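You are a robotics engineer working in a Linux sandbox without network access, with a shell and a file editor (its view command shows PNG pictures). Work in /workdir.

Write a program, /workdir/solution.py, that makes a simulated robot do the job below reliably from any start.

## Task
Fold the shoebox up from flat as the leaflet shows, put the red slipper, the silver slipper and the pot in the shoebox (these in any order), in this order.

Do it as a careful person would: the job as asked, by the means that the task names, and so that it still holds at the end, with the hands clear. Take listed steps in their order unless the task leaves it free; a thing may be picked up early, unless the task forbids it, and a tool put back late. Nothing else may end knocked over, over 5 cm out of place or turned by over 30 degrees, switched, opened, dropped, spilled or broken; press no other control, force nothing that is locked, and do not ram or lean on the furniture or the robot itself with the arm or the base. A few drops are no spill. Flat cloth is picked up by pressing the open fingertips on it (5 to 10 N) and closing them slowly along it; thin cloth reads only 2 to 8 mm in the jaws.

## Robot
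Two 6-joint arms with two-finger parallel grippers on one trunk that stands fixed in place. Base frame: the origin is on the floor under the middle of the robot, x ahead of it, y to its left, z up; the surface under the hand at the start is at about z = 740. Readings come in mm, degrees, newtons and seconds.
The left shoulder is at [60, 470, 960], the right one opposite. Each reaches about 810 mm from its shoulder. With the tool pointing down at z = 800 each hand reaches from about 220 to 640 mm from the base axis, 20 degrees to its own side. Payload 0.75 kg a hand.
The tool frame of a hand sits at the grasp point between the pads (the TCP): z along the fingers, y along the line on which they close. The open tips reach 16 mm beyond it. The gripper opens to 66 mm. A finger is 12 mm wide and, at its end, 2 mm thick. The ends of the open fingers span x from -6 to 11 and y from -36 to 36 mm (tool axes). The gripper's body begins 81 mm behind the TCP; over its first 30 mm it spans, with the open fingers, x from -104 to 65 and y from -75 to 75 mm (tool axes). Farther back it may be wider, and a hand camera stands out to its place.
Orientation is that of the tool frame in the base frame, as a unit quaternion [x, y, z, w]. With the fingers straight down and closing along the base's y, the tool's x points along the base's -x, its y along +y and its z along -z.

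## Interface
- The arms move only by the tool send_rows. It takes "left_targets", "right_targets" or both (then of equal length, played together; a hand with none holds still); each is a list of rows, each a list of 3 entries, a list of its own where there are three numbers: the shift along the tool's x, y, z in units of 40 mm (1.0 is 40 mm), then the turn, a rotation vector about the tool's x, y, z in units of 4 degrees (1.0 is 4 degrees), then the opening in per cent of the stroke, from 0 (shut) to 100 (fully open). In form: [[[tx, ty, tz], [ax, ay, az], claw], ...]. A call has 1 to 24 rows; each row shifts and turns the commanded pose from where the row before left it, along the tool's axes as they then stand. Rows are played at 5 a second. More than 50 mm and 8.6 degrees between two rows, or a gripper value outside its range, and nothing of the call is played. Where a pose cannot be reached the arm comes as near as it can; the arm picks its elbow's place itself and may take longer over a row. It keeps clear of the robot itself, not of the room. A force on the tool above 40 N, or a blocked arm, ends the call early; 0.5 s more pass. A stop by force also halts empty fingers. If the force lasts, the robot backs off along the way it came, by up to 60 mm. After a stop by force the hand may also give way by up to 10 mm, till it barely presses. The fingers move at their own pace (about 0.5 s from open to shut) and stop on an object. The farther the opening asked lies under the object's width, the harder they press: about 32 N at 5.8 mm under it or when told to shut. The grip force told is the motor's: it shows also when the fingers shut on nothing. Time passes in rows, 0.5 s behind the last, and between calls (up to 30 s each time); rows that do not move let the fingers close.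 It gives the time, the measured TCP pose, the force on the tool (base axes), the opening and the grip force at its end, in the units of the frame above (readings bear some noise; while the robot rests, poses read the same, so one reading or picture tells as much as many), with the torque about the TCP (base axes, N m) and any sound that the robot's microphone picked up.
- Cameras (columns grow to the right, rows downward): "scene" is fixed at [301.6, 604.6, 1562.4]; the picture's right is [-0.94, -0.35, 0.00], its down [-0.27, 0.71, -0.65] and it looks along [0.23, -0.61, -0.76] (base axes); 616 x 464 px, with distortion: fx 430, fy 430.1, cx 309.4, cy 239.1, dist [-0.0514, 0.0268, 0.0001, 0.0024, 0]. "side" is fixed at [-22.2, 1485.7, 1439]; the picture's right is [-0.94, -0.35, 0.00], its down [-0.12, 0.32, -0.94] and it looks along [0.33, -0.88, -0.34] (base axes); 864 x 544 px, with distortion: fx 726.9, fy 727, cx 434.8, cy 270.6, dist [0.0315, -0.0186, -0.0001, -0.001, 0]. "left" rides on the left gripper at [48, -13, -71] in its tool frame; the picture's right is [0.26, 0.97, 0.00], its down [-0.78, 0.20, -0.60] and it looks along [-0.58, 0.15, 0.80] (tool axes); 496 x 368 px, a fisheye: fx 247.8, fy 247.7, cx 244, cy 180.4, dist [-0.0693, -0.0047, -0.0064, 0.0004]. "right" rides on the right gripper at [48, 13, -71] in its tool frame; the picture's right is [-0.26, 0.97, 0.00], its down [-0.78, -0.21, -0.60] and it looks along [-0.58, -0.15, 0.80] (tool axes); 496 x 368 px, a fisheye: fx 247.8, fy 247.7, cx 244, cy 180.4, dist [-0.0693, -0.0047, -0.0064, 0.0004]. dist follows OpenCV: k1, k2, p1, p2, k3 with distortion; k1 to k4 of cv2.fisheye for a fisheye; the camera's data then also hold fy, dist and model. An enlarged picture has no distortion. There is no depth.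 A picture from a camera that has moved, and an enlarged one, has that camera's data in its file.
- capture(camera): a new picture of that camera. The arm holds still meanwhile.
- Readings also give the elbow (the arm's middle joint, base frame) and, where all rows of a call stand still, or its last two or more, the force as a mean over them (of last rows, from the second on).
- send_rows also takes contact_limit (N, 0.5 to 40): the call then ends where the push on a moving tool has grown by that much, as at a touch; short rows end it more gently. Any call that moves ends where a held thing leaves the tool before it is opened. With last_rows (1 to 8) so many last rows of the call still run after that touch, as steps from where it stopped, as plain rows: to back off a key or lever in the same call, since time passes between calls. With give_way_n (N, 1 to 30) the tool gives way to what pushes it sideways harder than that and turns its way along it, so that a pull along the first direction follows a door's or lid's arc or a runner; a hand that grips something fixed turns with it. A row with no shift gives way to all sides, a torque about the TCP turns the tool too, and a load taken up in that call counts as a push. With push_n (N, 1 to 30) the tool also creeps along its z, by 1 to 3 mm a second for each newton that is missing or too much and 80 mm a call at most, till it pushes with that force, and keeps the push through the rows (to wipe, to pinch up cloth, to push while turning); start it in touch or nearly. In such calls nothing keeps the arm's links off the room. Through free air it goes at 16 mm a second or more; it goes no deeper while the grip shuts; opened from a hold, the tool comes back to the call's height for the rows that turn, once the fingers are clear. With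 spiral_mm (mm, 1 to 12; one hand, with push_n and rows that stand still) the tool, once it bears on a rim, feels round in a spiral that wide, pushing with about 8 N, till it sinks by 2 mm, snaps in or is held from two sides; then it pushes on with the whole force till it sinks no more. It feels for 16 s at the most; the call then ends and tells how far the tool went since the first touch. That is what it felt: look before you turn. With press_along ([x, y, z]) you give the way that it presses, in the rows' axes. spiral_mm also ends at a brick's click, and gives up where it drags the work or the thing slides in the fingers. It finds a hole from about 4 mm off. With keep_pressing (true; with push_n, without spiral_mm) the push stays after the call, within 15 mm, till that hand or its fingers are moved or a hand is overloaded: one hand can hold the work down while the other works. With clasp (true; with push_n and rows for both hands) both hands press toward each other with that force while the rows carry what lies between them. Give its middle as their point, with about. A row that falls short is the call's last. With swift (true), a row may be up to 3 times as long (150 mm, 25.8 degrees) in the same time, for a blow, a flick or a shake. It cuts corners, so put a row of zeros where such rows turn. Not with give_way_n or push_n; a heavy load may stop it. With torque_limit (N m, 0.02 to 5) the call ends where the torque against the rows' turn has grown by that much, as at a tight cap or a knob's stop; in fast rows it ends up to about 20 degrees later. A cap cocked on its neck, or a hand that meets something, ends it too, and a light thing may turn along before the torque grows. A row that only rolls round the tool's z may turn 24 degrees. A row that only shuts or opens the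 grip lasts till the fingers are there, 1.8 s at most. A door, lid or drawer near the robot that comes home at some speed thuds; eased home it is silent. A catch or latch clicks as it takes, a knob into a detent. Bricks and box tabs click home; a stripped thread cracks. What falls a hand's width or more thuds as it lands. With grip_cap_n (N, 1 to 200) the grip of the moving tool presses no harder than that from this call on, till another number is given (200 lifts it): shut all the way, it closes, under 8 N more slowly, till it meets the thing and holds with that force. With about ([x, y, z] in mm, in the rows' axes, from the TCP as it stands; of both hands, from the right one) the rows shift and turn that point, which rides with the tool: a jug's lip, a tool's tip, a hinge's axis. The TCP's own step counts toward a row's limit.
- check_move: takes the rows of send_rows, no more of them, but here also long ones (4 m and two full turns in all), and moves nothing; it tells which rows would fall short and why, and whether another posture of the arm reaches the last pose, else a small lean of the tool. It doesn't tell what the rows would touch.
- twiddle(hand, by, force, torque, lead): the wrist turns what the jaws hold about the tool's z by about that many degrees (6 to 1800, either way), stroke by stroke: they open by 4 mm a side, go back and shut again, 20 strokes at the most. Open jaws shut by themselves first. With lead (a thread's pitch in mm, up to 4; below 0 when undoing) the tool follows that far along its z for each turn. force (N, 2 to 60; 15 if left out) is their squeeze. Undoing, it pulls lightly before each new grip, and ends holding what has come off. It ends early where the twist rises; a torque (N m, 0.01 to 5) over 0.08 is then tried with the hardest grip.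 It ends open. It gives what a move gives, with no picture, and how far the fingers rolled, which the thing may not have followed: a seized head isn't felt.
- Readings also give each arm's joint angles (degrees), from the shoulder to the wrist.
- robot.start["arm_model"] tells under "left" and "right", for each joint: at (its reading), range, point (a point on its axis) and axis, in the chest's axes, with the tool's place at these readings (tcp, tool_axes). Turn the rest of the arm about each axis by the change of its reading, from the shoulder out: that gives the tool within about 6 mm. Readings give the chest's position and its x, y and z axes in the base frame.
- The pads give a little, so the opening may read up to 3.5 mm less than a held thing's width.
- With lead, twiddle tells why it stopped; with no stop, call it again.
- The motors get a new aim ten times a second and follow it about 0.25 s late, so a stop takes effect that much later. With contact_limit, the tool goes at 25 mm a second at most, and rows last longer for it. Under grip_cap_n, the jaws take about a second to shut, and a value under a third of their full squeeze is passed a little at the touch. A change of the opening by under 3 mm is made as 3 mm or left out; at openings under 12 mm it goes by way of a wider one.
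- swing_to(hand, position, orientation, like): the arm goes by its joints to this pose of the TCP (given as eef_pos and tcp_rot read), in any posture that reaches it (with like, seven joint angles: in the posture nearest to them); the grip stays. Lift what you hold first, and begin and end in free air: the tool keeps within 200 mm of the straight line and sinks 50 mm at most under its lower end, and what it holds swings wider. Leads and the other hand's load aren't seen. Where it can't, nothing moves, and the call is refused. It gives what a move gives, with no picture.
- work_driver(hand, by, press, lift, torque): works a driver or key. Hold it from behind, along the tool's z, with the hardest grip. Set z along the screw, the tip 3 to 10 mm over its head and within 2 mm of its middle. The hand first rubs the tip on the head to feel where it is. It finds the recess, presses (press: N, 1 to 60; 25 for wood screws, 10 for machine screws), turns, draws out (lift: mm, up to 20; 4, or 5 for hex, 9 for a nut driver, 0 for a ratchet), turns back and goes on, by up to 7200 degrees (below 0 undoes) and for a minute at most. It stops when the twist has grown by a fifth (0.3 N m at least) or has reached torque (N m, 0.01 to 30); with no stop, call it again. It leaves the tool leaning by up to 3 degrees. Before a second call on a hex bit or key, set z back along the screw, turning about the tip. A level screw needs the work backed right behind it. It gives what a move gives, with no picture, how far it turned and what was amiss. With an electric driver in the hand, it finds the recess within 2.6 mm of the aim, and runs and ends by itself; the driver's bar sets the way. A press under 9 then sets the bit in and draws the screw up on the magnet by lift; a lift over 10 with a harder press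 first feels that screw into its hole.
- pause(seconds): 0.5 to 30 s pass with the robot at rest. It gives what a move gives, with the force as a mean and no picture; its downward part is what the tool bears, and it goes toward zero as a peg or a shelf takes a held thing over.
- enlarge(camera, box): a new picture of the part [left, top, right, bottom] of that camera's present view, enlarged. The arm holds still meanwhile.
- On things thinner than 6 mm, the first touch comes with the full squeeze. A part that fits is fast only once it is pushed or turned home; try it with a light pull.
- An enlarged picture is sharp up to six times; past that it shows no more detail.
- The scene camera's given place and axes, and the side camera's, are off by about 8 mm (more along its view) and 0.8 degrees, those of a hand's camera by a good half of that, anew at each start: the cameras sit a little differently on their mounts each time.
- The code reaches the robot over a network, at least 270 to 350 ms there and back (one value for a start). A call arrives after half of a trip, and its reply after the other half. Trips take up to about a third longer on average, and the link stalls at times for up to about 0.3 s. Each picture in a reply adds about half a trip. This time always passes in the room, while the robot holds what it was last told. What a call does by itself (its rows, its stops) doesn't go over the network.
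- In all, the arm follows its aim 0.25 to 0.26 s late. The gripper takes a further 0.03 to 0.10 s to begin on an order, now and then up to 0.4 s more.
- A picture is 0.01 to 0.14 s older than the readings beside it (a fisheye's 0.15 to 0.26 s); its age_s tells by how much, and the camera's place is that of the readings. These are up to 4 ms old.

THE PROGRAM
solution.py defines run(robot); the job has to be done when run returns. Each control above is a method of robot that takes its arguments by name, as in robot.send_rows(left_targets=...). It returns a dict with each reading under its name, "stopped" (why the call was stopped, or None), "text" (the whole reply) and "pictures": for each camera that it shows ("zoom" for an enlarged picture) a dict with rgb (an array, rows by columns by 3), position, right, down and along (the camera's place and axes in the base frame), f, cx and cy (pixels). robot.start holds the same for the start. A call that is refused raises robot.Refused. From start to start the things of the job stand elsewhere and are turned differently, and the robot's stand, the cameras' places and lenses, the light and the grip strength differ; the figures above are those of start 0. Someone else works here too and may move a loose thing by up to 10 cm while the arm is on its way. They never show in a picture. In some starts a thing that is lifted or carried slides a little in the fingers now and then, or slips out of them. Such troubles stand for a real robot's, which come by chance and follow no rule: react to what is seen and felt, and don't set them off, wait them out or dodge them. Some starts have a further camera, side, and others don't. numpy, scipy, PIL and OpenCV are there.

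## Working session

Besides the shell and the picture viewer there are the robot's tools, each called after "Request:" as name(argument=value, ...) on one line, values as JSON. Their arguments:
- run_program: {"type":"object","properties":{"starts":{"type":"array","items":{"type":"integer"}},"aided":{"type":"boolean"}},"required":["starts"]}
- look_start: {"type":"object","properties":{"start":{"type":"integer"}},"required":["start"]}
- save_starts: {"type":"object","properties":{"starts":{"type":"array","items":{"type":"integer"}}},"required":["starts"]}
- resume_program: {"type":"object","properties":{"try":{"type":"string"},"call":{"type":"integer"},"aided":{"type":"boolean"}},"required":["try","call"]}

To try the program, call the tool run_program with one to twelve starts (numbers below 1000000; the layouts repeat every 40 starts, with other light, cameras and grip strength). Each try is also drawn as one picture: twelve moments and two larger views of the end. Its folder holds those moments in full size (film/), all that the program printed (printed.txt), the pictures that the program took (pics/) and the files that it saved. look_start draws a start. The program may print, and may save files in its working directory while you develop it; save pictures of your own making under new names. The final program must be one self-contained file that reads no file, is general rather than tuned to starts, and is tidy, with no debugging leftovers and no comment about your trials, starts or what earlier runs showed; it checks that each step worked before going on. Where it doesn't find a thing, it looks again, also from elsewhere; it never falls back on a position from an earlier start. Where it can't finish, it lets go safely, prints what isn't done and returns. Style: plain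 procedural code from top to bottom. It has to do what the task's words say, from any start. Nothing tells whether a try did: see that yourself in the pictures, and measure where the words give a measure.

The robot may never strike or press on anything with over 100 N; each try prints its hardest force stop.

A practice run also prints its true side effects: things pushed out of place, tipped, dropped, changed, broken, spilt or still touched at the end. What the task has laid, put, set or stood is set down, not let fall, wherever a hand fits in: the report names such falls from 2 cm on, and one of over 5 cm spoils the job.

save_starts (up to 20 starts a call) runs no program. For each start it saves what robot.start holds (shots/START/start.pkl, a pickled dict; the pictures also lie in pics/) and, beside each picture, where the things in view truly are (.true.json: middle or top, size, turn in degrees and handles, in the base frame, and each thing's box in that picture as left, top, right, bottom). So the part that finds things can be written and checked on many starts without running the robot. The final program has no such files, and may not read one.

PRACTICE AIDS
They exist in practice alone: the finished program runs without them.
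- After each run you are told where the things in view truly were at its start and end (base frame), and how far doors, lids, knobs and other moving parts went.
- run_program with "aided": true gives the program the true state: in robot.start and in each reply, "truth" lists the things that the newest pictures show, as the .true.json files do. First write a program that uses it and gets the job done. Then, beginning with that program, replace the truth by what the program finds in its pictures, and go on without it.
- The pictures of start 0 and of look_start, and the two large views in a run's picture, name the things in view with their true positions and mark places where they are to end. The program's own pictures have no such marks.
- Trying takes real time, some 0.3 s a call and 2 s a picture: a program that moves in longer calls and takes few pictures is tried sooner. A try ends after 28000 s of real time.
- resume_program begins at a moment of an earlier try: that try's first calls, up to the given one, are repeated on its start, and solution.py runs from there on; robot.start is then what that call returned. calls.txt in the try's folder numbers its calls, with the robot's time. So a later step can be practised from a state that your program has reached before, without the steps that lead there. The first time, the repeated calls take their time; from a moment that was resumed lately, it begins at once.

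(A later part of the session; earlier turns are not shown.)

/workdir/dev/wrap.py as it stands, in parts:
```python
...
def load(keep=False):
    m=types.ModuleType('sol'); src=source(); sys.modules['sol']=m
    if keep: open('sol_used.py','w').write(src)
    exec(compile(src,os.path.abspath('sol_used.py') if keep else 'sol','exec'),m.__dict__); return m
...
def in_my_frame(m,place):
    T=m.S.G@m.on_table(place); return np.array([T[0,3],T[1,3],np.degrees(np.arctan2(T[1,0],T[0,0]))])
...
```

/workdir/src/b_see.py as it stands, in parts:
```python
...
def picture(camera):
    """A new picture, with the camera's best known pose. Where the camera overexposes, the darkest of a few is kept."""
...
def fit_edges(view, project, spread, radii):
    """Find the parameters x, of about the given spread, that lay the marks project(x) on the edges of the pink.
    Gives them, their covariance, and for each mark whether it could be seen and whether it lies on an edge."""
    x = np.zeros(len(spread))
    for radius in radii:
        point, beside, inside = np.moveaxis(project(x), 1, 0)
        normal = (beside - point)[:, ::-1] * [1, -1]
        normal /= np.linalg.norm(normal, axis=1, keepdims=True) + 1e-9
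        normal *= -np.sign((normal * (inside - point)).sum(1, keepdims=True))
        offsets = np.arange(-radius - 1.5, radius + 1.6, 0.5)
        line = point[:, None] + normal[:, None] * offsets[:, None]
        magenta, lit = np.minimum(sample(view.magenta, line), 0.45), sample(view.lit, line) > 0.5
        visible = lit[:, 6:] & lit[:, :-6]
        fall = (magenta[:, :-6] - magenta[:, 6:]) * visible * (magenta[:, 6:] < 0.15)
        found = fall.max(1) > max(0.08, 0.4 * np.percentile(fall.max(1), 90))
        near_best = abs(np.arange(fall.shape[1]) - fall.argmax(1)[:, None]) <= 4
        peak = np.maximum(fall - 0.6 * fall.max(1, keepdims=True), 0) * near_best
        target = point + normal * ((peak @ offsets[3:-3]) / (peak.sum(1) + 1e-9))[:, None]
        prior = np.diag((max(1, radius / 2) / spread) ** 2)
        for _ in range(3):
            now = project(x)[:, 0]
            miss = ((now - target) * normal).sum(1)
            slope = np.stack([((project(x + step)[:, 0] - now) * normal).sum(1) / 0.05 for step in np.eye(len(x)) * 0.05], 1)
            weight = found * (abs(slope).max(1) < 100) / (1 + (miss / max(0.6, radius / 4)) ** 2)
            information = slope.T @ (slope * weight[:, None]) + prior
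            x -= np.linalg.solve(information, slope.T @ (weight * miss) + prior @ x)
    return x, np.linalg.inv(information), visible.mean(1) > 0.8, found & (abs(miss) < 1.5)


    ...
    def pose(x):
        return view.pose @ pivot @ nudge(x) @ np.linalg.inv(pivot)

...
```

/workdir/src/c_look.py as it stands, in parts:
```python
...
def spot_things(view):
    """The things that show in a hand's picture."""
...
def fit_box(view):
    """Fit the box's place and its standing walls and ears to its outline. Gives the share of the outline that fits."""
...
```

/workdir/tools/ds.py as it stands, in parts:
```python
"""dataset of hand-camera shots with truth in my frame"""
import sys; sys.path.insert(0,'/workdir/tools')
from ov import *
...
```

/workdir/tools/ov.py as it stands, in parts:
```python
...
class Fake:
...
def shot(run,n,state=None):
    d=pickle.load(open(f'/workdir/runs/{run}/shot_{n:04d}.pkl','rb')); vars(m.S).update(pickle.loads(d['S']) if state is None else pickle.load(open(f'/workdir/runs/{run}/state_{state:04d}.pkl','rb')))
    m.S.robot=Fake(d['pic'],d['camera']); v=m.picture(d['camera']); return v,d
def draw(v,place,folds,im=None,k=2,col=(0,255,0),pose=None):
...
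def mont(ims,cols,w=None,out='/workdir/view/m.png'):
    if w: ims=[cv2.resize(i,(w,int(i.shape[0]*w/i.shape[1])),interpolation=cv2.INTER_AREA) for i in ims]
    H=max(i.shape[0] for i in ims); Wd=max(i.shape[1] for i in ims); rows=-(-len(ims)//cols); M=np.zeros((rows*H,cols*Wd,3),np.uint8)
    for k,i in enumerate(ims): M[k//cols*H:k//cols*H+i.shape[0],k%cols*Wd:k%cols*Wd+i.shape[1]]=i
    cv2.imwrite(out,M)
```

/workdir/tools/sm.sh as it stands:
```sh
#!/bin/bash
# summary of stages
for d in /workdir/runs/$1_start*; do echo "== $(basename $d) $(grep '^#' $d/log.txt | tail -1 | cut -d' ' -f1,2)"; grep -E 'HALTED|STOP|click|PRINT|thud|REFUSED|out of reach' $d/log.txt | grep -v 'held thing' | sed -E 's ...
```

```bash
cd /workdir; tools/sm.sh 061 | grep -v click; for s in 88 33 1076; do echo == $s; grep -E '^  (found|box)' runs/061_start$s/log.txt | sed -E 's/ +/ /g; s/inbox \[[^]]*\]//; s/ at \[[^]]*\]//' | cut -c1-110 | awk '/found/ || /q=0.[0-8]/ || /\(/'; done
```

```text
== 061_start1015 #370 815s
 [363.9 -2.2 7.9] [368 -4 7.2] FW=89 BW=90 LFE=90 LBE=90 RFE=90 RBE=90 LOW=90 LWT=88 LIW=91 ROW=90 RWT=87 RIW=92
== 061_start1024 #393 876s
#236 534s roll_end:1206 R[-5 -3 -1] F[2 2 6] o7.8/15 [372_-15_6.0] STOP row 9 (left hand): the force on the tool passed its limit at 40 N (the readings are from 
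< do_step @236 HALTED row 9 (left hand): the force on the tool passed its limit at 40 N (the readings are from [372 -15 6.0] FW=89 BW=90 LFE=88 LBE=88 RFE=90 RBE=90 LWT=1
< put_in @328 HALTED the silver slipper is no longer where it was [372 -8 6.0] FW=89 BW=90 LFE=90 LBE=90 RFE=90 RBE=90 LOW=90 LWT=88 LIW=91 ROW=90 RWT=89 RIW=90
< put_in @339 HALTED the silver slipper is no longer where it was [372 -8 6.0] FW=89 BW=90 LFE=90 LBE=90 RFE=90 RBE=90 LOW=90 LWT=88 LIW=91 ROW=90 RWT=89 RIW=90
 [375.7 -9.1 6.1] [372 -8 6.0] FW=89 BW=90 LFE=90 LBE=90 RFE=90 RBE=90 LOW=90 LWT=88 LIW=91 ROW=90 RWT=89 RIW=90
== 061_start1064 #350 787s
 [372.4 -2.1 6.8] [368 -1 6.6] FW=89 BW=90 LFE=90 LBE=90 RFE=90 RBE=90 LOW=90 LWT=89 LIW=90 ROW=90 RWT=87 RIW=92
== 061_start1076 #420 873s
< set_aside @71 HALTED the red slipper is no longer where it was [485 -129 6.8] 
 [372.6 3.9 5.5] [368 2 5.1] FW=89 BW=90 LFE=90 LBE=90 RFE=90 RBE=90 LOW=90 LWT=88 LIW=91 ROW=90 RWT=88 RIW=92
== 061_start19 #374 825s
 [361.7 -3.9 6.7] [359 -5 6.3] FW=89 BW=90 LFE=90 LBE=90 RFE=90 RBE=90 LOW=90 LWT=88 LIW=91 ROW=90 RWT=88 RIW=91
== 061_start33 #390 801s
 [365.8 -9. 7.7] [366 -12 7.1] FW=89 BW=89 LFE=90 LBE=90 RFE=90 RBE=90 LOW=90 LWT=90 LIW=89 ROW=90 RWT=88 RIW=91
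== 061_start36 #358 812s
 [374.8 -7.1 7.4] [369 -8 7.1] FW=89 BW=90 LFE=90 LBE=90 RFE=90 RBE=90 LOW=90 LWT=90 LIW=90 ROW=90 RWT=88 RIW=92
== 061_start88 #529 922s
< do_step @218 HALTED the shoebox is not to be made out [394 -43 -14.9] BW=90 LBE=-37 RBE=-37 RWT=1
 [361.5 -17. 7.6] [360 -13 7.7] FW=89 BW=89 LFE=90 LBE=90 RFE=90 RBE=90 LOW=90 LWT=88 LIW=91 ROW=90 RWT=89 RIW=90
== 88
 found red slipper [363. 321.] 102 s=1.07  err [ 0.7 -1.5] 0
 found silver slipper [ 443.6 -331.9] 293 s=0.99  err [0.5 1. ] -0
 found pot [ 580. -287.4] -5 s=1.00  err [-1.4 2.2] 4
 found red slipper [363. 321.5] 102 s=1.07  err [ 0.7 -1. ] 0
 found silver slipper [ 444.5 -332.2] 291 s=1.07  err [1.3 0.7] -1
 found pot [ 581.1 -287.3] -2 s=1.00  err [-0.2 2.2] 6
 box 1v None q=0.68 err [-0.3 -0.9 0. ] 
 box 1v None q=0.63 err [-0.1 -0.7 0.1] 
 box 1v None q=0.73 err [-0.1 -0.3 0.2] 
 box 1v back q=0.64 err [ 0.2 0.1 -0. ] BW=91 RBE=-39
 box 3v back q=0.64 err [ 0.1 0.1 -0. ] BW=91 RBE=-39
 box 1v back q=0.64 err [-0.3 0.2 0.2] BW=90 RBE=-38
 box 3v back q=0.64 err [-0.3 0.2 0.2] BW=90 RBE=-38
 box 1v back q=0.65 err [-0.6 0.3 0.2] BW=90 RBE=-38
 box 3v back q=0.65 err [-0.7 0.3 0.2] BW=90 RBE=-38
 box 1v back q=0.62 err [-0. -0. 0.1] BW=90 RBE=-38
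 box 3v back q=0.62 err [-0. -0. 0.1] BW=90 RBE=-38
 box 1v back q=0.62 err [0.1 0.1 0.1] BW=90 RBE=-38
 box 3v back q=0.63 err [0.1 0.1 0.1] BW=90 RBE=-38
 box 1v back q=0.86 err [-0.2 0.2 0. ] BW=90 RBE=-38
 found red slipper [375.3 345.5] 102 s=1.05  err [ 0.9 -2. ] 0
 found silver slipper [ 442.4 -385.5] 296 s=1.11  err [-0.5 1.4] 3
 found pot [ 580.7 -286.7] -1 s=1.00  err [-0.6 2.8] 7
 box 1v None q=0.82 err [ 0.1 0.1 -0.1] BW=90 RBE=-38
 box 1v None q=0.89 err [-0. 0.3 -0. ] FW=89 BW=90 RFE=-38 RBE=-38
 box 1v right front ear q=0.73 err [ 0.9 0. -0.3] FW=89 BW=91 RFE=91 RBE=-38
 box 3v right front ear q=0.73 err [ 0.9 0. -0.3] FW=89 BW=91 RFE=91 RBE=-38
 found red slipper [374.7 345.1] 101 s=1.06  err [ 0.3 -2.3] -0
 found red slipper [353.2 35.2] 189 s=0.93  err [ 0.3 -1.4] 2
 found silver slipper [ 442.4 -386.3] 295 s=1.10  err [-0.4 0.6] 3
 found silver slipper [362.7 -28.9] 9 s=0.99  err [2.1 1.6] -0
 found pot [ 581.1 -287. ] -1 s=1.00  err [-0.3 2.5] 8
 found pot [368.1 -86. ] -4 s=1.00  err [-1.2 1.5] 6
 found red slipper [355.3 35.7] 189 s=0.99  err [ 2.4 -0.9] 1
 found silver slipper [362.8 -28.4] 8 s=1.01  err [2.2 2.1] -1
 found pot [368. -86.1] -6 s=1.00  err [-1.3 1.5] 4
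== 33
 found red slipper [384.1 239.2] -3 s=1.13  err [-1.1 -0.6] 1
 found silver slipper [ 394.9 -341.3] 19 s=0.98  err [1.6 0.8] 2
 found pot [ 578.4 -327.5] 4 s=1.00  err [2.2 2.7] -12
 found red slipper [384.4 238.1] -3 s=1.13  err [-0.8 -1.7] 1
 found silver slipper [ 394.1 -342.5] 17 s=1.01  err [ 0.8 -0.3] 1
 found pot [ 578.5 -327.6] -4 s=1.00  err [2.3 2.6] -20
 box 1v None q=0.87 err [-0.9 -0.4 -0. ] 
 box 1v None q=0.54 err [-0.2 -0.7 -0.2] 
 box 1v None q=0.62 err [-0.1 -0.8 -0.2] 
 box 1v None q=0.64 err [-0. -0.6 -0.2] 
 box 1v None q=0.87 err [-0.4 -0.6 -0.1] 
 box 1v back q=0.77 err [ 0.2 0.1 -0. ] BW=89 RBE=-40
 found red slipper [416.3 321.2] -3 s=1.13  err [-1.5 -0.8] 1
 found red slipper [356. 39.9] 8 s=1.12  err [-0.2 -1.7] 1
 found silver slipper [ 393.3 -342.7] 17 s=0.99  err [ 0. -0.5] 1
 found silver slipper [366.8 -22.1] 6 s=1.03  err [-0.8 1.3] -0
 found pot [ 578.2 -327.6] -7 s=1.00  err [1.9 2.6] -23
 found pot [371.8 -81. ] -7 s=1.00  err [-1.1 1.3] -21
 found red slipper [355.2 40.7] 8 s=1.01  err [-1.1 -1. ] 1
 found silver slipper [366.4 -23. ] 9 s=1.03  err [-1.2 0.3] 3
 found pot [372.6 -81.4] 1 s=1.00  err [-0.3 0.9] -13
== 1076
 found red slipper [404.4 195.7] 191 s=1.11  err [ 1.1 -0.5] -0
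 found silver slipper [ 449.7 -465.4] 287 s=1.15  err [1.9 0.3] -1
 found pot [ 562. -433.6] -8 s=1.00  err [-0.7 1.9] -2
 found red slipper [404. 195.7] 192 s=1.11  err [ 0.7 -0.4] 1
 found red slipper [351.2 197.1] 194 s=1.12  err [0.9 0.1] -0
 found silver slipper [ 449. -466.3] 287 s=1.16  err [ 1.3 -0.6] -2
 found pot [ 562.5 -433.5] -6 s=1.00  err [-0.2 2. ] -0
 found red slipper [406.9 341.3] 195 s=1.16  err [-1.1 -0.9] 0
 found silver slipper [ 449.7 -466.2] 287 s=1.16  err [ 1.9 -0.4] -1
 found pot [ 562.5 -433.6] -5 s=1.00  err [-0.2 1.9] 1
 box 1v None q=0.83 err [-0.3 0.4 -0. ] FW=89 BW=89 LFE=91 LBE=-38
 box 1v None q=0.89 err [-0.4 -0. 0. ] FW=89 BW=90 LFE=91 LBE=89
 box 1v left outer q=0.99 err [-0.7 -0.3 0.2] FW=90 BW=90 LFE=90 LBE=90 LOW=109(90) LWT=28(88) LIW=28(91)
 found red slipper [408.7 341.2] 195 s=1.16  err [ 0.7 -1. ] -0
 found red slipper [372.5 53.3] 185 s=1.04  err [ 2.9 -0.8] 0
 found silver slipper [ 449.6 -466. ] 287 s=1.16  err [ 1.9 -0.3] -1
 found silver slipper [370.1 -9.3] 4 s=1.03  err [-2.7 2.7] -2
 found pot [ 563.2 -434.7] -7 s=1.00  err [0.5 0.8] -2
 found pot [376.5 -66. ] 4 s=1.00  err [-1.3 0.9] 15
 found red slipper [369.8 52.7] 185 s=1.08  err [ 0.2 -1.4] -1
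 found silver slipper [371.6 -9.2] 6 s=1.04  err [-1.2 2.8] -0
 found pot [375. -65.1] -6 s=1.00  err [-2.9 1.8] 5
```

```bash
cd /workdir; grep -n -B8 -A6 STOP runs/061_start1024/log.txt | cut -c1-220; cat src/d_fold.py
```

```text
269-#222 489s raise_panel:1136  R[-0  2  2] F[ 5 -1  6] o66.0/0   
270-#223 495s raise_panel:1151  R[  5 -54 -12] F[-6 -8  1] o65.8/1 ROW=40 RWT=11 RIW=10  
271-#224 498s raise_panel:1151  R[-0  2  1] F[ -7 -10   0] o26.3/0 RBE=89 ROW=85 RWT=7 RIW=6  
272-#225 502s raise_end:1188  R[ 1 -1 -0] F[ 7  9 -1] o26.1/0 RBE=88 ROW=45 RWT=24 RIW=1  
273-#226 505s roll_end:1195  R[-1 -0  0] F[-2 -1  3] o59.8/0   
274-#227 511s roll_end:1197  R[2 0 1] F[-5 -6  4] o53.6/0 RBE=90 ROW=90 RWT=70 RIW=10  
275-#228 516s roll_end:1197  R[1 2 2] F[-5 -5  3] o39.3/0 ROW=89 RWT=100 RIW=27  
276-#229 519s roll_end:1197  R[1 2 2] F[-6 -6  2] o23.1/0 ROW=90 RWT=104 RIW=57  
277:#230 522s roll_end:1205  R[ 1  1 -0] F[ 3  4 -1] o8.1/1 RWT=83 RIW=97 STOP stopped in row 5 (right hand): the held thing left the tool; the commanded pose is now the measured  
278-#231 523s roll_end:1205  L[-2  1  0] F[-3  4 20] o3.0/0 RWT=85 RIW=96  
279-#232 524s roll_end:1205  R[ 0  0 -0] F[ 5  7 -5] o8.5/2   
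280-#233 528s roll_end:1206  R[-3 -1 -1] F[-2  8 15] o8.8/4 [372_-13_6.0] LFE=88 RWT=87 RIW=93  
281-#234 530s roll_end:1207  R[-2 -5  0] F[ -9 -11  16] o18.7/0   
282-#235 532s roll_end:1205  R[-2 -0 -6] F[ 7 12 -2] o8.5/3 RWT=88 RIW=92  click, click
283:#236 534s roll_end:1206  R[-5 -3 -1] F[2 2 6] o7.8/15 [372_-15_6.0] STOP stopped in row 9 (left hand): the force on the tool passed its limit at 40 N (the readings are from  
284-< do_step @236 HALTED stopped in row 9 (left hand): the force on the tool passed its limit at 40 N (the readings are from  [372 -15 6.0] FW=89 BW=90 LFE=88 LBE=88 RFE=90 RBE=90 LWT=1 ROW=90 RWT=88 RIW=92
285-#237 536s let_go:346  L[-3 -1 -0] F[-1  0 17] o3.0/0 [372_-15_5.6] RWT=89  
286-#238 538s let_go:346  R[ 2 -2  2] F[2 1 3] o29.9/0 [372_-14_5.6] RIW=90  
287-#239 540s let_go:347  R[-1 -0 -4] F[-1  0 -4] o30.3/0   
288-#240 542s let_go:346  L[-2 -1 -0] F[-2  4 10] o3.0/0 [372_-15_5.6]  
289-#241 544s let_go:347  L[-2  0 -3] F[-1  1 -4] o3.0/0 [372_-14_5.6]  
--
348-#284 634s raise_panel:1151  L[ -5  54 -13] F[-6  8  1] o66.0/0 [373_-14_5.6] LOW=38 LWT=15 LIW=11  
349-#285 637s raise_panel:1151  L[-0 -2  1] F[-7  9 -0] o26.3/0 LFE=89 LOW=84 LWT=11 LIW=6  
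350-#286 642s raise_end:1188  L[ 0 -1 -1] F[ 8 -8 -1] o26.1/0 [373_-13_5.6] LOW=45 LWT=25 LIW=1  
351-#287 645s roll_end:1195  L[-0 -0 -0] F[0 0 3] o60.1/0   
352-#288 650s roll_end:1197  L[1 1 0] F[-6  7  3] o55.1/0 LFE=90 LBE=90 LOW=90 LWT=71 LIW=10  
353-#289 655s roll_end:1197  L[ 0 -2  3] F[-4  7  2] o40.4/0 LWT=104 LIW=20  
354-#290 658s roll_end:1197  L[ 1 -1  2] F[-6  8  3] o22.2/0 [373_-14_5.6] LIW=57  
355-#291 660s roll_end:1205  L[1 0 1] F[  8 -12  -6] o8.2/5 [373_-14_5.3] LWT=72 LIW=107  
356:#292 662s roll_end:1206  L[ 0  1 13] F[-2  1 -0] o7.5/2 [373_-13_5.6] LWT=87 LIW=93 STOP stopped in row 1 (left hand): the held thing left the tool; the commanded pose is now the measured o click, click
357-#293 663s roll_end:1206  R[-2  1  0] F[-2 -2 19] o3.1/0   
358-#294 666s roll_end:1206  L[-3  2 -1] F[-1 -6 14] o8.2/4 [373_-13_5.7] LWT=88 LIW=92  
359:#295 667s roll_end:1207  L[-3  2 -1] F[-1  2  5] o7.9/4  STOP stopped in row 2 (left hand): the held thing left the tool; the commanded pose is now the measured o 
360-#296 668s roll_end:1207  R[-2  2  0] F[ 0  1 20] o3.0/0 [373_-13_5.6]  
361-#297 670s roll_end:1207  L[-1  4  0] F[-6  7 12] o18.7/0 LIW=91  
362-#298 671s roll_end:1210  L[-0  1 -3] F[ 6 -9 -4] o24.4/0 [373_-13_5.5]  
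363-#299 673s picture_of_box:920  L[ 1 -0 -4] F[-1  0 -6] o24.4/0   
364-#300 674s picture_of_box:920  L[ 1 -0 -2] F[ 4 -5 -3] o65.7/0   
365-#301 676s picture_of_box:920 swin [373_-13_5.6]  
# ---------------------------------------------------------------- folding

WALL_GRIP, EAR_GRIP, EAR_GRIP_HEIGHT = 55.0, 50.0, 40.0
PIN_FORCE, DRAG_FORCE = 20.0, 14.0
OVERBEND = 160.0
# The tips of the inner and the outer finger, as (v, z), that roll an end wall in.
ROLL = (((175, 135), (220, 95)), ((175, 72), (220, 32)), ((135, 74), (180, 30)), ((97, 74), (142, 30)), ((75, 74), (120, 36)),
        ((62, 66), (108.5, 38)), ((64, 50), (108.5, 32)), ((70, 34), (108, 24)), ((82, 20), (107.5, 18)),
        ((86, 14), (108.5, 17)))


def jaw_pose(hand, out, reach, height, jaws, tilt=0):
    """In the box frame: the jaws close along `out`, with the outer fingertip at this reach and height, lower by `tilt`."""
    along, across = -W * cos(tilt) - out * sin(tilt), out * cos(tilt) - W * sin(tilt)
    way_round = np.sign(np.cross(across, along) @ (-SIDE[hand] * V if out[0] else -U))
    tip = out * reach + W * height + V * SIDE[hand] * WALL_GRIP * abs(out[0])
    return tool_pose(tip, along, across * way_round, way_round * jaws / 2)


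def pin_pose(hand, u, v, lean, roll=0):
    """In the box frame: shut fingers on the flat card, leaning to their own side, the camera toward the other."""
    s = SIDE[hand]
    return tool_pose([u, v * s, CARD + 6 * sin(lean)], -W * cos(lean) - V * s * sin(lean), V * sin(roll) - U * s * cos(roll))


def panel_pose(hand, out, hinge, angle, jaws, length=WALL, under=1.0):
    """The outer fingertip behind a panel that stands at this angle, at least `under` below its edge."""
    if angle > 84:
        up = length - 13
        return jaw_pose(hand, out, hinge + up * cos(angle) + sin(angle) - 1, up * sin(angle) - cos(angle) + 1, jaws)
    tilt, under = np.interp(angle, [45, 84], [8, 0]), max(under, np.interp(angle, [45, 84], [0, 13]))
    inset = np.interp(angle, [0, 20, 70, 84], [1, 3, 3, 1.5]) + under * sin(tilt)
    return jaw_pose(hand, out, hinge + length * cos(angle) - inset, length * sin(angle) - under, jaws, tilt)


def ear_pose(hand, across, angle, turn=None):
    """The jaws astride an ear that stands at this angle."""
    s = SIDE[hand]
    swung, turned = (about_z(np.radians(a) * across * s) for a in (angle, angle if turn is None else turn))
    grip = [across * HALF_WIDTH, s * EAR_HINGE, EAR_GRIP_HEIGHT] + swung @ [across, s * EAR_GRIP, 0]
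    return tool_pose(grip, -W, turned @ U * across * s)


def roll_pose(hand, inner, outer):
    """The pose and the opening that put the fingertips at these places."""
    along, up = np.subtract(outer, inner)
    jaws = np.hypot(along, up)
    return jaw_pose(hand, V * SIDE[hand], *outer, jaws, np.degrees(np.arctan2(-up, along))), jaws


def seat_pose(hand):
    """Shut fingertips on the inner edge of an end wall's top."""
    s = SIDE[hand]
    return tool_pose([0, 101 * s, WALL + CARD], -W * cos(8) - V * s * sin(8), U * s)


def at_box(pose=None, jaws=None, force=None):
    """A waypoint given in the box frame."""
    box = on_table(S.place)
    return way(None if pose is None else box @ pose, jaws, None if force is None else box[:3, :3] @ force)


def fingertip(hand, out):
    """Where the outer fingertip is, as its distance along `out` and its height."""
    tips = apply(np.linalg.inv(on_table(S.place)) @ here(hand), [[0, side * opening(hand) / 2, TIP] for side in (1, -1)])
    tip = max(tips, key=lambda tip: tip @ out)
    return tip @ out, tip[2]


def astray(hand):
    return np.linalg.norm(here(hand)[:3, 3] - S.arm[hand].goal[:3, 3])


def press_on(poses, force):
    """Set shut fingers on the box and keep them pressing."""
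    targets = {hand: on_table(S.place) @ pose for hand, pose in poses.items()}
    targets = {hand: T for hand, T in targets.items()
               if not S.arm[hand].force.any() or step_count(S.arm[hand].goal, T, 10, 5) > 1}
    for hand, T in targets.items():
        travel(hand, T, 3)
    if targets:
        move_both({hand: [way(shifted(T, W * 15))] for hand, T in targets.items()}, mm=20)
        move_both({hand: [way(T), way(force=-W * force)] for hand, T in targets.items()}, mm=5)


def meet_edge(hand, out, edge, jaws, tilt):
    """Set the outer fingertip on the table beside a raw edge and slide it against that edge."""
    def at(beyond, height, force=None):
        return at_box(jaw_pose(hand, out, edge + beyond, height, jaws, tilt), jaws, force)

    move(hand, at(8, 6), mm=18, degrees=4)
    move(hand, at(7, 0), at(7, 0, -7 * W), at(6, 0, -5 * W), at(-2, 0, -5 * W - 10 * out), mm=2.5)
    if fingertip(hand, out)[0] > edge + 0.5:
        move(hand, at(-3, 0, -3 * W - 13 * out), wait=1)
    return at(-1, 0, -9 * W - 7 * out)


def loosen_edge(hand, out, edge):
    """Rock the hand over onto its inner fingertip, so that the outer one takes the flat edge up a little
    by friction. Let go, the edge stays a hair over the table, which gives the finger a hold under it."""
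    jaws = OPEN - 4
    travel(hand, at_box(jaw_pose(hand, out, edge + 8, 0, jaws, 4))[0], jaws)
    pressed = meet_edge(hand, out, edge, jaws, 4)
    rocked = [at_box(jaw_pose(hand, out, edge - 1, max(0, CARD - jaws * sin(tilt)), jaws, tilt)) for tilt in (1.5, -1.7)]
    move(hand, pressed, *rocked, degrees=0.7)
    move(hand, way(jaws=OPEN, force=NO_FORCE), way(), at_box(jaw_pose(hand, out, edge + 8, 6, OPEN)), mm=5)


def raise_panel(hand, out, hinge, first, last, length=WALL):
    """Get the outer fingertip behind a panel that stands at the first angle, and swing it up to the last."""
    scale = WALL / length
    flat = length * sin(first) < 20
    first = scale if flat else min(first, 84)
    edge, height = hinge + length * cos(first), length * sin(first)
    if flat:
        loosen_edge(hand, out, edge)
        move(hand, meet_edge(hand, out, edge, OPEN, 8), at_box(force=-7 * out))
    else:
        beside = at_box(jaw_pose(hand, out, edge + 10, max(0, height - 14), OPEN, 8 * cos(first)))
        travel(hand, beside[0], OPEN, max(110, height + 20))
        move(hand, beside)

    def at(angle):
        jaws = np.interp(angle - max(first, 55), [0, 35], [OPEN, 26])
        inward = np.interp(angle, [2, 8, 45, 84, 160], [7, 1 + 6 * scale, 1 + 6 * scale, 3, 1])
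        push = W * min(0.2 * angle, 3 * scale) * cos(angle) - out * inward
        return at_box(panel_pose(hand, out, hinge, angle, jaws, length, min(height, 14)), jaws, push)

    angles = [first + 1.2 * scale]
    while angles[-1] < last:
        angles.append(min(last, angles[-1] + np.clip(angles[-1] / 6, 1.2 * scale, 8 * scale)))
    move(hand, *map(at, angles), mm=12)


def fold_wall(hand, across):
    """Raise a long wall and crease it so far that it springs back to upright."""
    out, push = U * across, 4
    raise_panel(hand, out, HALF_WIDTH, S.folds[WALL_NAME[across]], OVERBEND)
    for _ in range(4):
        missing = np.degrees(np.arcsin(np.clip((fingertip(hand, out)[1] - 1.9) / 44, -1, 1))) - (180 - OVERBEND)
        push = min(28, push + np.clip(missing + 1, 0, 8))
        move(hand, way(force=-W * push))
        if missing < 1:
            break
    back = [at_box(panel_pose(hand, out, HALF_WIDTH, a, 26)) for a in np.linspace(OVERBEND - 10, 85, 8)]
    move(hand, way(force=NO_FORCE), *back, at_box(jaw_pose(hand, out, HALF_WIDTH + 13, 44, 26)), mm=12)


def fold_ear(hand, across):
    """Pinch an ear, turn it in and hold it there, so far and so long that it springs back to lie across the end."""
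    angle = S.folds[f'{hand} {WALL_NAME[across]} ear']
    astride = at_box(ear_pose(hand, across, angle, max(angle, -15)))
    angle = max(angle, -15)
    travel(hand, astride[0], 50)
    move(hand, astride, at_box(ear_pose(hand, across, angle)))
    move(hand, way(jaws=0), wait=2, grip_cap_n=200)
    turning = [at_box(ear_pose(hand, across, a)) for a in (*np.arange(angle, OVERBEND - 4, 8), OVERBEND)]
    move(hand, *turning, mm=12, degrees=8.1, wait=10)
    back = [at_box(ear_pose(hand, across, a)) for a in np.arange(OVERBEND - 7, 100, -7)]
    move(hand, *back, at_box(ear_pose(hand, across, 94), 24), way(), mm=12, degrees=8.1)


def raise_end(hand, first):
    """Swing the whole end up against the ears, and crease its flap over the top of the outer wall."""
    out = V * SIDE[hand]
    raise_panel(hand, out, HALF_LENGTH, first, 90, FLAP_EDGE - HALF_LENGTH)
    arc = [at_box(shifted(panel_pose(hand, out, HALF_LENGTH, a, 26, WALL + 4), W * WALL), 26, -3 * out * sin(a))
           for a in range(100, 161, 10)]
    move(hand, *arc, way(force=NO_FORCE), *arc[-3:0:-2], at_box(jaw_pose(hand, out, 150, 125, 26), force=NO_FORCE), mm=12)


def roll_end(hand):
    """Push the outer wall upright, roll the inner wall over the ears, and stroke it down into its slots."""
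    out = V * SIDE[hand]
    poses = [at_box(*roll_pose(hand, *tips)) for tips in ROLL]
    move(hand, *poses[:2], mm=20, grip_cap_n=200)
    for first, last, wait in ((2, 6, 0), (6, 8, 15), (8, 10, 0)):
        move(hand, *poses[first:last], mm=6, degrees=3, wait=wait)
        if astray(hand) > 14:
            raise Halted('the end wall does not give')

    def at(height, jaws, force=None):
        return at_box(jaw_pose(hand, out, 107, height, jaws, -8), jaws, force)

    for pull in (7, 10):
        move(hand, way(jaws=15), at(19, 15), at(19, 8), way(), way(), mm=4)
        move(hand, at(18, 8, pull * out - 6 * W), at(5, 8, pull * (out - 1.8 * W)), mm=2, wait=1)
        move(hand, way(force=NO_FORCE), way(jaws=20), way())
        if has_clicked():
            break
    move(hand, at_box(jaw_pose(hand, out, 113, 20, 24), 24), mm=12)


def fold_end(hand, _):
    outer, bend = S.folds[f'{hand} outer'], S.folds[f'{hand} top'] + S.folds[f'{hand} inner']
    S.heard = ''
    if outer < 30 or bend < 15:
        raise_end(hand, outer + bend / 2)
    else:
        pose, jaws = roll_pose(hand, *ROLL[0])
        travel(hand, at_box(pose)[0], jaws)
    roll_end(hand)
    if not has_clicked():
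        press_on({hand: seat_pose(hand)}, 24)
```

```bash
cd /workdir; grep -n -E "q=0.[56]" -B1 runs/061_start88/log.txt runs/061_start33/log.txt | grep capt | cut -c1-100 | head -20; sed -n '/> put_in silver/,/> put_in pot/p' runs/061_start1024/log.txt | cut -c1-160 | head -50; cat tools/ov.py
```

```text
runs/061_start88/log.txt-157-#138 221s picture_of_box:921 capt   
runs/061_start88/log.txt-166-#146 230s picture_of_box:921 capt   
runs/061_start88/log.txt-192-#170 271s picture_of_box:921 capt   
runs/061_start88/log.txt-198-#175 278s picture_of_box:921 capt   
runs/061_start88/log.txt-202-#178 282s picture_of_box:921 capt   
runs/061_start88/log.txt-213-#188 289s picture_of_box:921 capt   
runs/061_start88/log.txt-218-#192 294s picture_of_box:921 capt   
runs/061_start88/log.txt-226-#199 301s picture_of_box:921 capt   
runs/061_start88/log.txt-234-#206 307s picture_of_box:921 capt   
runs/061_start88/log.txt-239-#210 312s picture_of_box:921 capt   
runs/061_start88/log.txt-243-#213 316s picture_of_box:921 capt   
runs/061_start88/log.txt-249-#218 322s picture_of_box:921 capt   
runs/061_start33/log.txt-128-#109 202s picture_of_box:921 capt   
runs/061_start33/log.txt-130-#110 202s picture_of_box:921 capt   
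runs/061_start33/log.txt-133-#112 202s picture_of_box:921 capt   
> put_in silver slipper @322 [372 -8 6.0] FW=89 BW=90 LFE=90 LBE=90 RFE=90 RBE=90 LOW=90 LWT=88 LIW=91 ROW=90 RWT=89 RIW=90
#323 728s look_down:882 swin   
#324 729s look_down:883  R[-2 -2  2] F[ 1  0 -2] o66.0/0   
#325 731s look_down:883 swin   
#326 731s look_down:884 capt   
  found silver slipper [ 409.5 -380.6] 195 s=0.96 inbox [  -4.2 -373.7] err [0.7 1.4] 4
  plan right [ 409.5 -380.6  374.7] [376.6 -21.4 365.9] (0, 0)
#327 735s hover_over:1432 swin   
#328 735s hover_over:1433 capt   
< put_in @328 HALTED the silver slipper is no longer where it was [372 -8 6.0] FW=89 BW=90 LFE=90 LBE=90 RFE=90 RBE=90 LOW=90 LWT=88 LIW=91 ROW=90 RWT=89 RIW=90
#329 739s let_go:346  L[-1  2 -0] F[ 4 -2 -1] o66.0/0   
#330 741s let_go:346  R[-0 -0  1] F[ 5  1 -2] o66.0/0   
#331 742s let_go:347  R[-1  0 -1] F[-1 -1 -6] o66.0/0   
#332 744s attempt:1536 swin   
#333 746s picture_of_box:920 swin   
#334 746s picture_of_box:921 capt   
  box 1v None q=1.00 at [375.3  -9.    6. ] err [-0.4 -0.  -0.1] FW=90 BW=90 LFE=90 LBE=90 LOW=90 LWT=90 LIW=90
> put_in silver slipper @334 [372 -8 6.0] FW=89 BW=90 LFE=90 LBE=90 RFE=90 RBE=90 LOW=90 LWT=88 LIW=91 ROW=90 RWT=89 RIW=90
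#335 749s look_down:882 swin   
#336 751s look_down:883 swin   
#337 751s look_down:884 capt   
  found silver slipper [ 371.7 -393.2] 9 s=0.70 inbox [ -43.5 -381.7] err [42.9  8.8] -3
  plan right [ 371.7 -393.2    9.3] [376.7 -22.    6. ] (0, 0)
#338 756s hover_over:1432 swin   
#339 756s hover_over:1433 capt   
< put_in @339 HALTED the silver slipper is no longer where it was [372 -8 6.0] FW=89 BW=90 LFE=90 LBE=90 RFE=90 RBE=90 LOW=90 LWT=88 LIW=91 ROW=90 RWT=89 RIW=90
#340 760s let_go:346  L[-1  1 -0] F[ 5 -2 -1] o66.0/0   
#341 761s let_go:346  R[-0 -0 -0] F[ 6  1 -3] o66.0/0   
#342 763s let_go:347  R[ 1 -1 -2] F[-1 -1 -7] o66.0/0   
#343 764s attempt:1536 swin   
#344 766s picture_of_box:920 swin   
#345 766s picture_of_box:921 capt   
  box 1v None q=1.00 at [375.2  -9.    5.9] err [-0.5  0.1 -0.2] FW=90 BW=90 LFE=90 LBE=90 LOW=90 LWT=90 LIW=90
> put_in silver slipper @345 [372 -8 6.0] FW=89 BW=90 LFE=90 LBE=90 RFE=90 RBE=90 LOW=90 LWT=88 LIW=91 ROW=90 RWT=89 RIW=90
#346 770s look_down:882 swin   
#347 771s look_down:883 swin   
#348 771s look_down:884 capt   
#349 775s look_down:883 swin   
#350 775s look_down:884 capt   
  found silver slipper [ 325.7 -402.1] 190 s=0.95 inbox [ -89.3 -386. ] err [-3.  -0.1] -2
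  plan right [ 325.7 -402.1  370. ] [376.5 -21.9 365.9] (0, 0)
#351 779s hover_over:1432 swin   
#352 779s hover_over:1433 capt   
#353 785s carry:1452  R[-0 -0  0] F[2 1 4] o66.0/0   
#354 787s carry:1455  R[-1 -0 -1] F[-1  0  9] o44.9/14   
#355 789s carry:1456  R[ 0 -0 -1] F[-1 -1 -7] o44.9/14   
#356 794s carry:1457  R[-1 -1 -1] F[ -8 -12  -0] o44.7/13   
#357 796s carry:1458  R[0 1 1] F[1 2 3] o44.7/14   
#358 798s carry:1459  R[-2 -1 -2] F[ -6 -10   4] o44.9/13   
#359 800s let_go:346  R[-2 -1 -3] F[1 3 2] o54.9/0   
import sys; sys.path.insert(0,'/workdir/dev')
import wrap,pickle,numpy as np,cv2,types
m=wrap.load()
class Fake:
    Refused=Exception
    def __init__(s,pic,cam): s.pic=pic; s.cam=cam
    def capture(s,camera): return {'pictures':{camera:s.pic}}
def shot(run,n,state=None):
    d=pickle.load(open(f'/workdir/runs/{run}/shot_{n:04d}.pkl','rb')); vars(m.S).update(pickle.loads(d['S']) if state is None else pickle.load(open(f'/workdir/runs/{run}/state_{state:04d}.pkl','rb')))
    m.S.robot=Fake(d['pic'],d['camera']); v=m.picture(d['camera']); return v,d
def draw(v,place,folds,im=None,k=2,col=(0,255,0),pose=None):
    if im is None: im=cv2.resize(v.lens['rgb'][...,::-1].copy(),None,fx=k,fy=k,interpolation=cv2.INTER_CUBIC)
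    pose=v.pose if pose is None else pose
    for name,T in m.faces(pose[:3,3],place,folds).items():
        o=m.PANELS[name].outline
        for a,b in zip(o,np.roll(o,-1,0)):
            p=m.pixels(v,m.apply(T,np.linspace(a,b,14)),pose); p=p[p[:,0]>-900]
            if len(p)>1: cv2.polylines(im,[np.round(((p+.5)*k-.5)*16).astype(np.int32)],False,col,1,cv2.LINE_AA,4)
    return im
def dot(im,v,P,k=2,col=(0,0,255),r=3):
    for p in m.pixels(v,np.atleast_2d(np.array(P,float))): cv2.circle(im,tuple(np.round((p+.5)*k-.5).astype(int)),r,col,1,cv2.LINE_AA)
def mont(ims,cols,w=None,out='/workdir/view/m.png'):
    if w: ims=[cv2.resize(i,(w,int(i.shape[0]*w/i.shape[1])),interpolation=cv2.INTER_AREA) for i in ims]
    H=max(i.shape[0] for i in ims); Wd=max(i.shape[1] for i in ims); rows=-(-len(ims)//cols); M=np.zeros((rows*H,cols*Wd,3),np.uint8)
    for k,i in enumerate(ims): M[k//cols*H:k//cols*H+i.shape[0],k%cols*Wd:k%cols*Wd+i.shape[1]]=i
    cv2.imwrite(out,M)
```

```bash
cd /workdir; python - <<'EOF'
import sys; sys.path.insert(0,'tools'); from ov import *
ims=[]
for run,n in (('061_start88',138),('061_start88',170),('061_start33',109),('061_start33',112)):
    v,d=shot(run,n); v.lit=v.lit&(m.S.arm[v.camera].clear_view>0)
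    im=draw(v,m.S.place,m.S.folds,k=1)
    g=lambda a:np.repeat(np.uint8(np.clip(a,0,1)*255)[...,None],3,-1)
    ims+= [im,g(v.magenta/0.6+0.4),g(v.lit*1.0)]
mont(ims,3)
EOF
```

```text
(no output)
```

View /workdir/view/m.png

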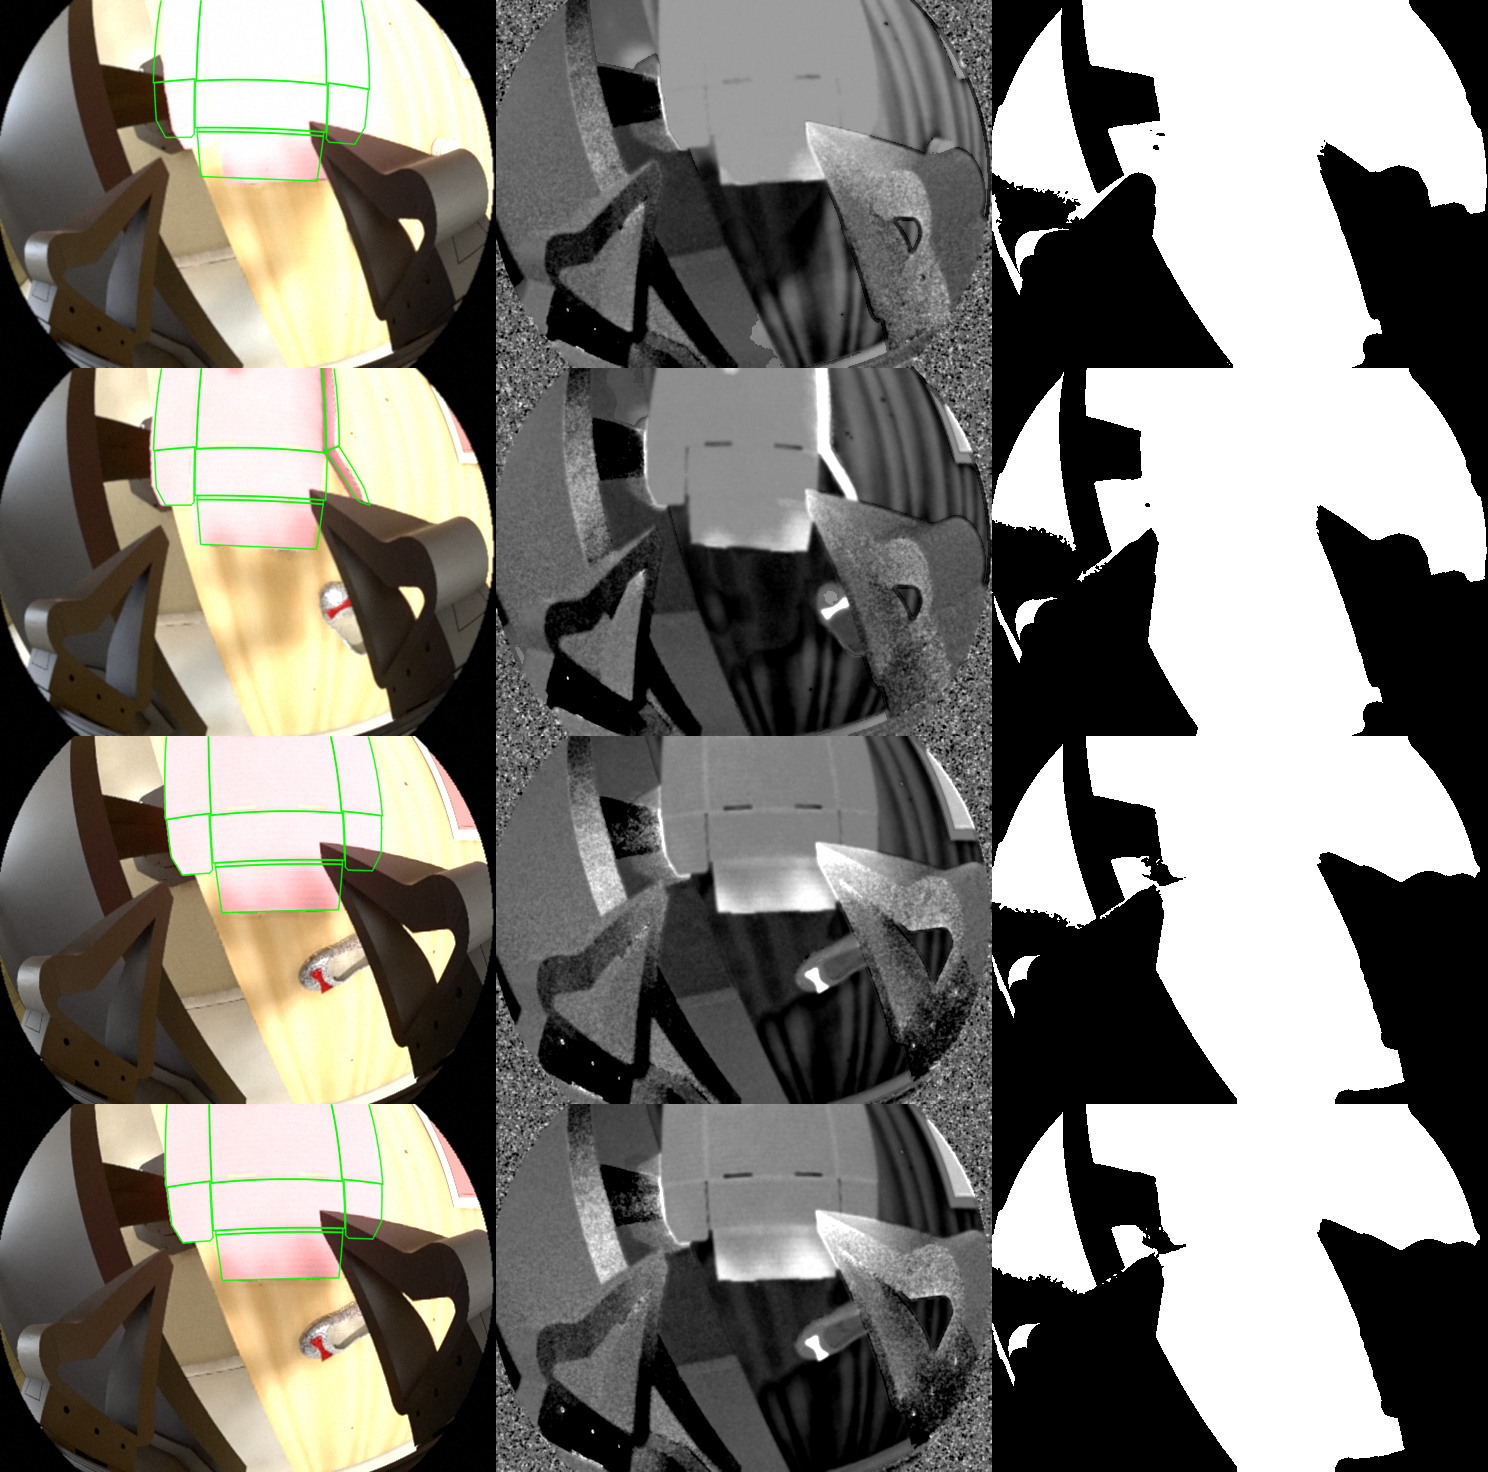

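```bash
cd /workdir; cat > /tmp/t9.py <<'EOF'
import sys,glob,re; sys.path.insert(0,'tools'); from ov import *
from multiprocessing import Pool
def job(a):
    run,n=a
    v,d=shot(run,n)
    if v.glare<0.3: return None
    S=m.S
    if not hasattr(S,'G'): return None
    v.lit=v.lit&(S.arm[v.camera].clear_view>0)
    tp=wrap.in_my_frame(m,d['place']); F=dict(S.folds); F.update({wrap.NAMES[k]:x for k,x in d['folds'].items() if k in wrap.NAMES})
    S.place,S.folds=tp.copy(),dict(F); q=m.fit_box(v); e=S.place-tp
    S.place,S.folds=tp+[30,25,8],dict(F); q2=m.fit_box(v); e2=S.place-tp
    return run[-4:],n,round(float(v.glare),2),round(q,2),np.abs(e).max().round(1),round(q2,2),np.abs(e2).max().round(1)
J=[(r,int(re.match(r'#(\d+)',l).group(1))) for r in ('061_start88','061_start33','061_start1076','061_start1064') for l in open(f'runs/{r}/log.txt') if 'picture_of_box' in l and 'capt' in l]
R=[r for r in Pool(6).map(job,J) if r]
q=np.array([r[3:] for r in R]); print(len(R),'share pct',np.percentile(q[:,0],[0,5,25,50]).round(2).tolist(),'err max',np.sort(q[:,1])[-5:],'wrong share',np.sort(q[q[:,3]>4,2])[-5:].tolist())
print([r[:5] for r in sorted(R,key=lambda r:r[3])[:6]])
EOF
nproc; python /tmp/t9.py; python - <<'EOF'
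import sys; sys.path.insert(0,'/workdir/tools'); from sub import sub
sub('b_see.py','found = fall.max(1) > max(0.08, 0.4 * np.percentile(fall.max(1), 90))','found = fall.max(1) > max(0.08, 0.4 * np.percentile(fall.max(1), 90)) * (1 - 0.6 * view.glare)')
EOF
python /tmp/t9.py
```

```text
2
91 share pct [0.42, 0.52, 0.6, 0.67] err max [1.6 1.6 1.7 1.9 2.7] wrong share [0.44, 0.45, 0.47, 0.49, 0.52]
[('rt88', 143, 1.0, np.float64(0.42), np.float64(0.4)), ('rt88', 138, 1.0, np.float64(0.45), np.float64(1.0)), ('rt88', 354, 1.0, np.float64(0.5), np.float64(1.4)), ('rt88', 357, 1.0, np.float64(0.5), np.float64(1.4)), ('1076', 234, 0.89, np.float64(0.52), np.float64(0.7)), ('rt88', 206, 0.5, np.float64(0.53), np.float64(0.2))]
91 share pct [0.62, 0.72, 0.82, 0.88] err max [1.7 1.7 1.8 1.8 2.7] wrong share [0.36, 0.36, 0.4, 0.42, 0.53]
[('rt88', 207, 0.39, np.float64(0.62), np.float64(0.2)), ('rt88', 138, 1.0, np.float64(0.63), np.float64(1.1)), ('rt88', 143, 1.0, np.float64(0.68), np.float64(0.6)), ('rt88', 197, 0.44, np.float64(0.69), np.float64(0.2)), ('rt88', 206, 0.5, np.float64(0.7), np.float64(0.2)), ('rt88', 183, 0.61, np.float64(0.75), np.float64(0.5))]
```

```bash
cd /workdir; python - <<'EOF'
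import sys; sys.path.insert(0,'/workdir/tools'); from sub import sub
sub('b_see.py','''        found = fall.max(1) > max(0.08, 0.4 * np.percentile(fall.max(1), 90)) * (1 - 0.6 * view.glare)
''','''        found = fall.max(1) > max(0.08, 0.4 * np.percentile(fall.max(1), 90)) * max(0.4, 1 - 1.5 * view.glare)
''')
EOF
sed -i 's/v.glare<0.3/v.glare<0.1/; s/Pool(6)/Pool(2)/' /tmp/t9.py; python /tmp/t9.py
cat > /tmp/t10.py <<'EOF'
import sys,glob,re; sys.path.insert(0,'tools'); from ov import *
from multiprocessing import Pool
def job(a):
    run,n=a
    d=pickle.load(open(f'/workdir/runs/{run}/shot_{n:04d}.pkl','rb'))
    if d['camera']=='scene': return []
    if not hasattr(m.S,'x'):
        pass
    vars(m.S).update(pickle.loads(pickle.load(open(sorted(glob.glob(f'runs/{run}/shot_*.pkl'))[45],'rb'))['S']))
    own=pickle.loads(d['S'])
    if 'off_leaflet' in own: vars(m.S).update(own)
    else: m.S.folds={k:0. for k in m.S.folds}; m.S.place=wrap.in_my_frame(m,d['place'])
    m.S.robot=Fake(d['pic'],d['camera']); v=m.picture(d['camera'])
    if v.glare<GL: return []
    out=[]; f=m.spot_things(v)
    for name in m.THINGS:
        c=wrap.in_my_frame(m,[*d['T'][name]['centre'][:2],0])[:2]; t=f.get(name); off=np.linalg.norm(c-v.pose[:2,3])
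        if t and np.linalg.norm(t.centre-c)>12: out.append(('false',name,run[-4:],n,round(float(t.score),2),round(np.linalg.norm(t.centre-c))))
        elif t: out.append(('true' if off>45 else 'below',name,run[-4:],n,round(float(t.score),2),round(np.linalg.norm(t.centre-c))))
        elif off<45: out.append(('missed',name,run[-4:],n,0,0))
    return out
GL=0.2
runs=('054_start88','061_start88','061_start33','061_start1076','061_start36')
J=[(r,int(re.match(r'#(\d+)',l).group(1))) for r in runs for l in open(f'runs/{r}/log.txt') if re.search('look_down|hover_over|calibrate:',l) and 'capt' in l]
R=sum(Pool(2).map(job,J),[])
for kind in ('false','missed'): print(kind,[r[1:] for r in R if r[0]==kind])
for kind in ('true','below'):
    for name in m.THINGS:
        s=[r[4] for r in R if r[:2]==(kind,name)]; print(kind,name,len(s),sorted(s)[:8],np.median(s) if s else '')
EOF
time python /tmp/t10.py
```

```text
107 share pct [0.63, 0.77, 0.83, 0.89] err max [1.7 1.7 1.8 1.8 2.7] wrong share [0.4, 0.41, 0.42, 0.48, 0.61]
[('rt88', 138, 1.0, np.float64(0.63), np.float64(1.1)), ('rt88', 143, 1.0, np.float64(0.68), np.float64(0.6)), ('rt33', 116, 0.17, np.float64(0.75), np.float64(0.8)), ('rt88', 172, 0.17, np.float64(0.76), np.float64(0.3)), ('rt88', 136, 1.0, np.float64(0.77), np.float64(0.9)), ('rt88', 205, 1.0, np.float64(0.77), np.float64(1.8))]multiprocessing.pool.RemoteTraceback: 
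"""
Traceback (most recent call last):
  File "/tmp/t10.py", line 15, in job
    out=[]; f=m.spot_things(v)
              ~~~~~~~~~~~~~^^^
  File "sol", line 851, in spot_things
  File "sol", line 818, in thing_evidence
AttributeError: 'types.SimpleNamespace' object has no attribute 'clear_view'
"""

The above exception was the direct cause of the following exception:

Traceback (most recent call last):
  File "/tmp/t10.py", line 25, in <module>
    R=sum(Pool(2).map(job,J),[])
          ~~~~~~~~~~~^^^^^^^
AttributeError: 'types.SimpleNamespace' object has no attribute 'clear_view'

real	3m28.622s
user	5m34.346s
sys	0m31.553s
```

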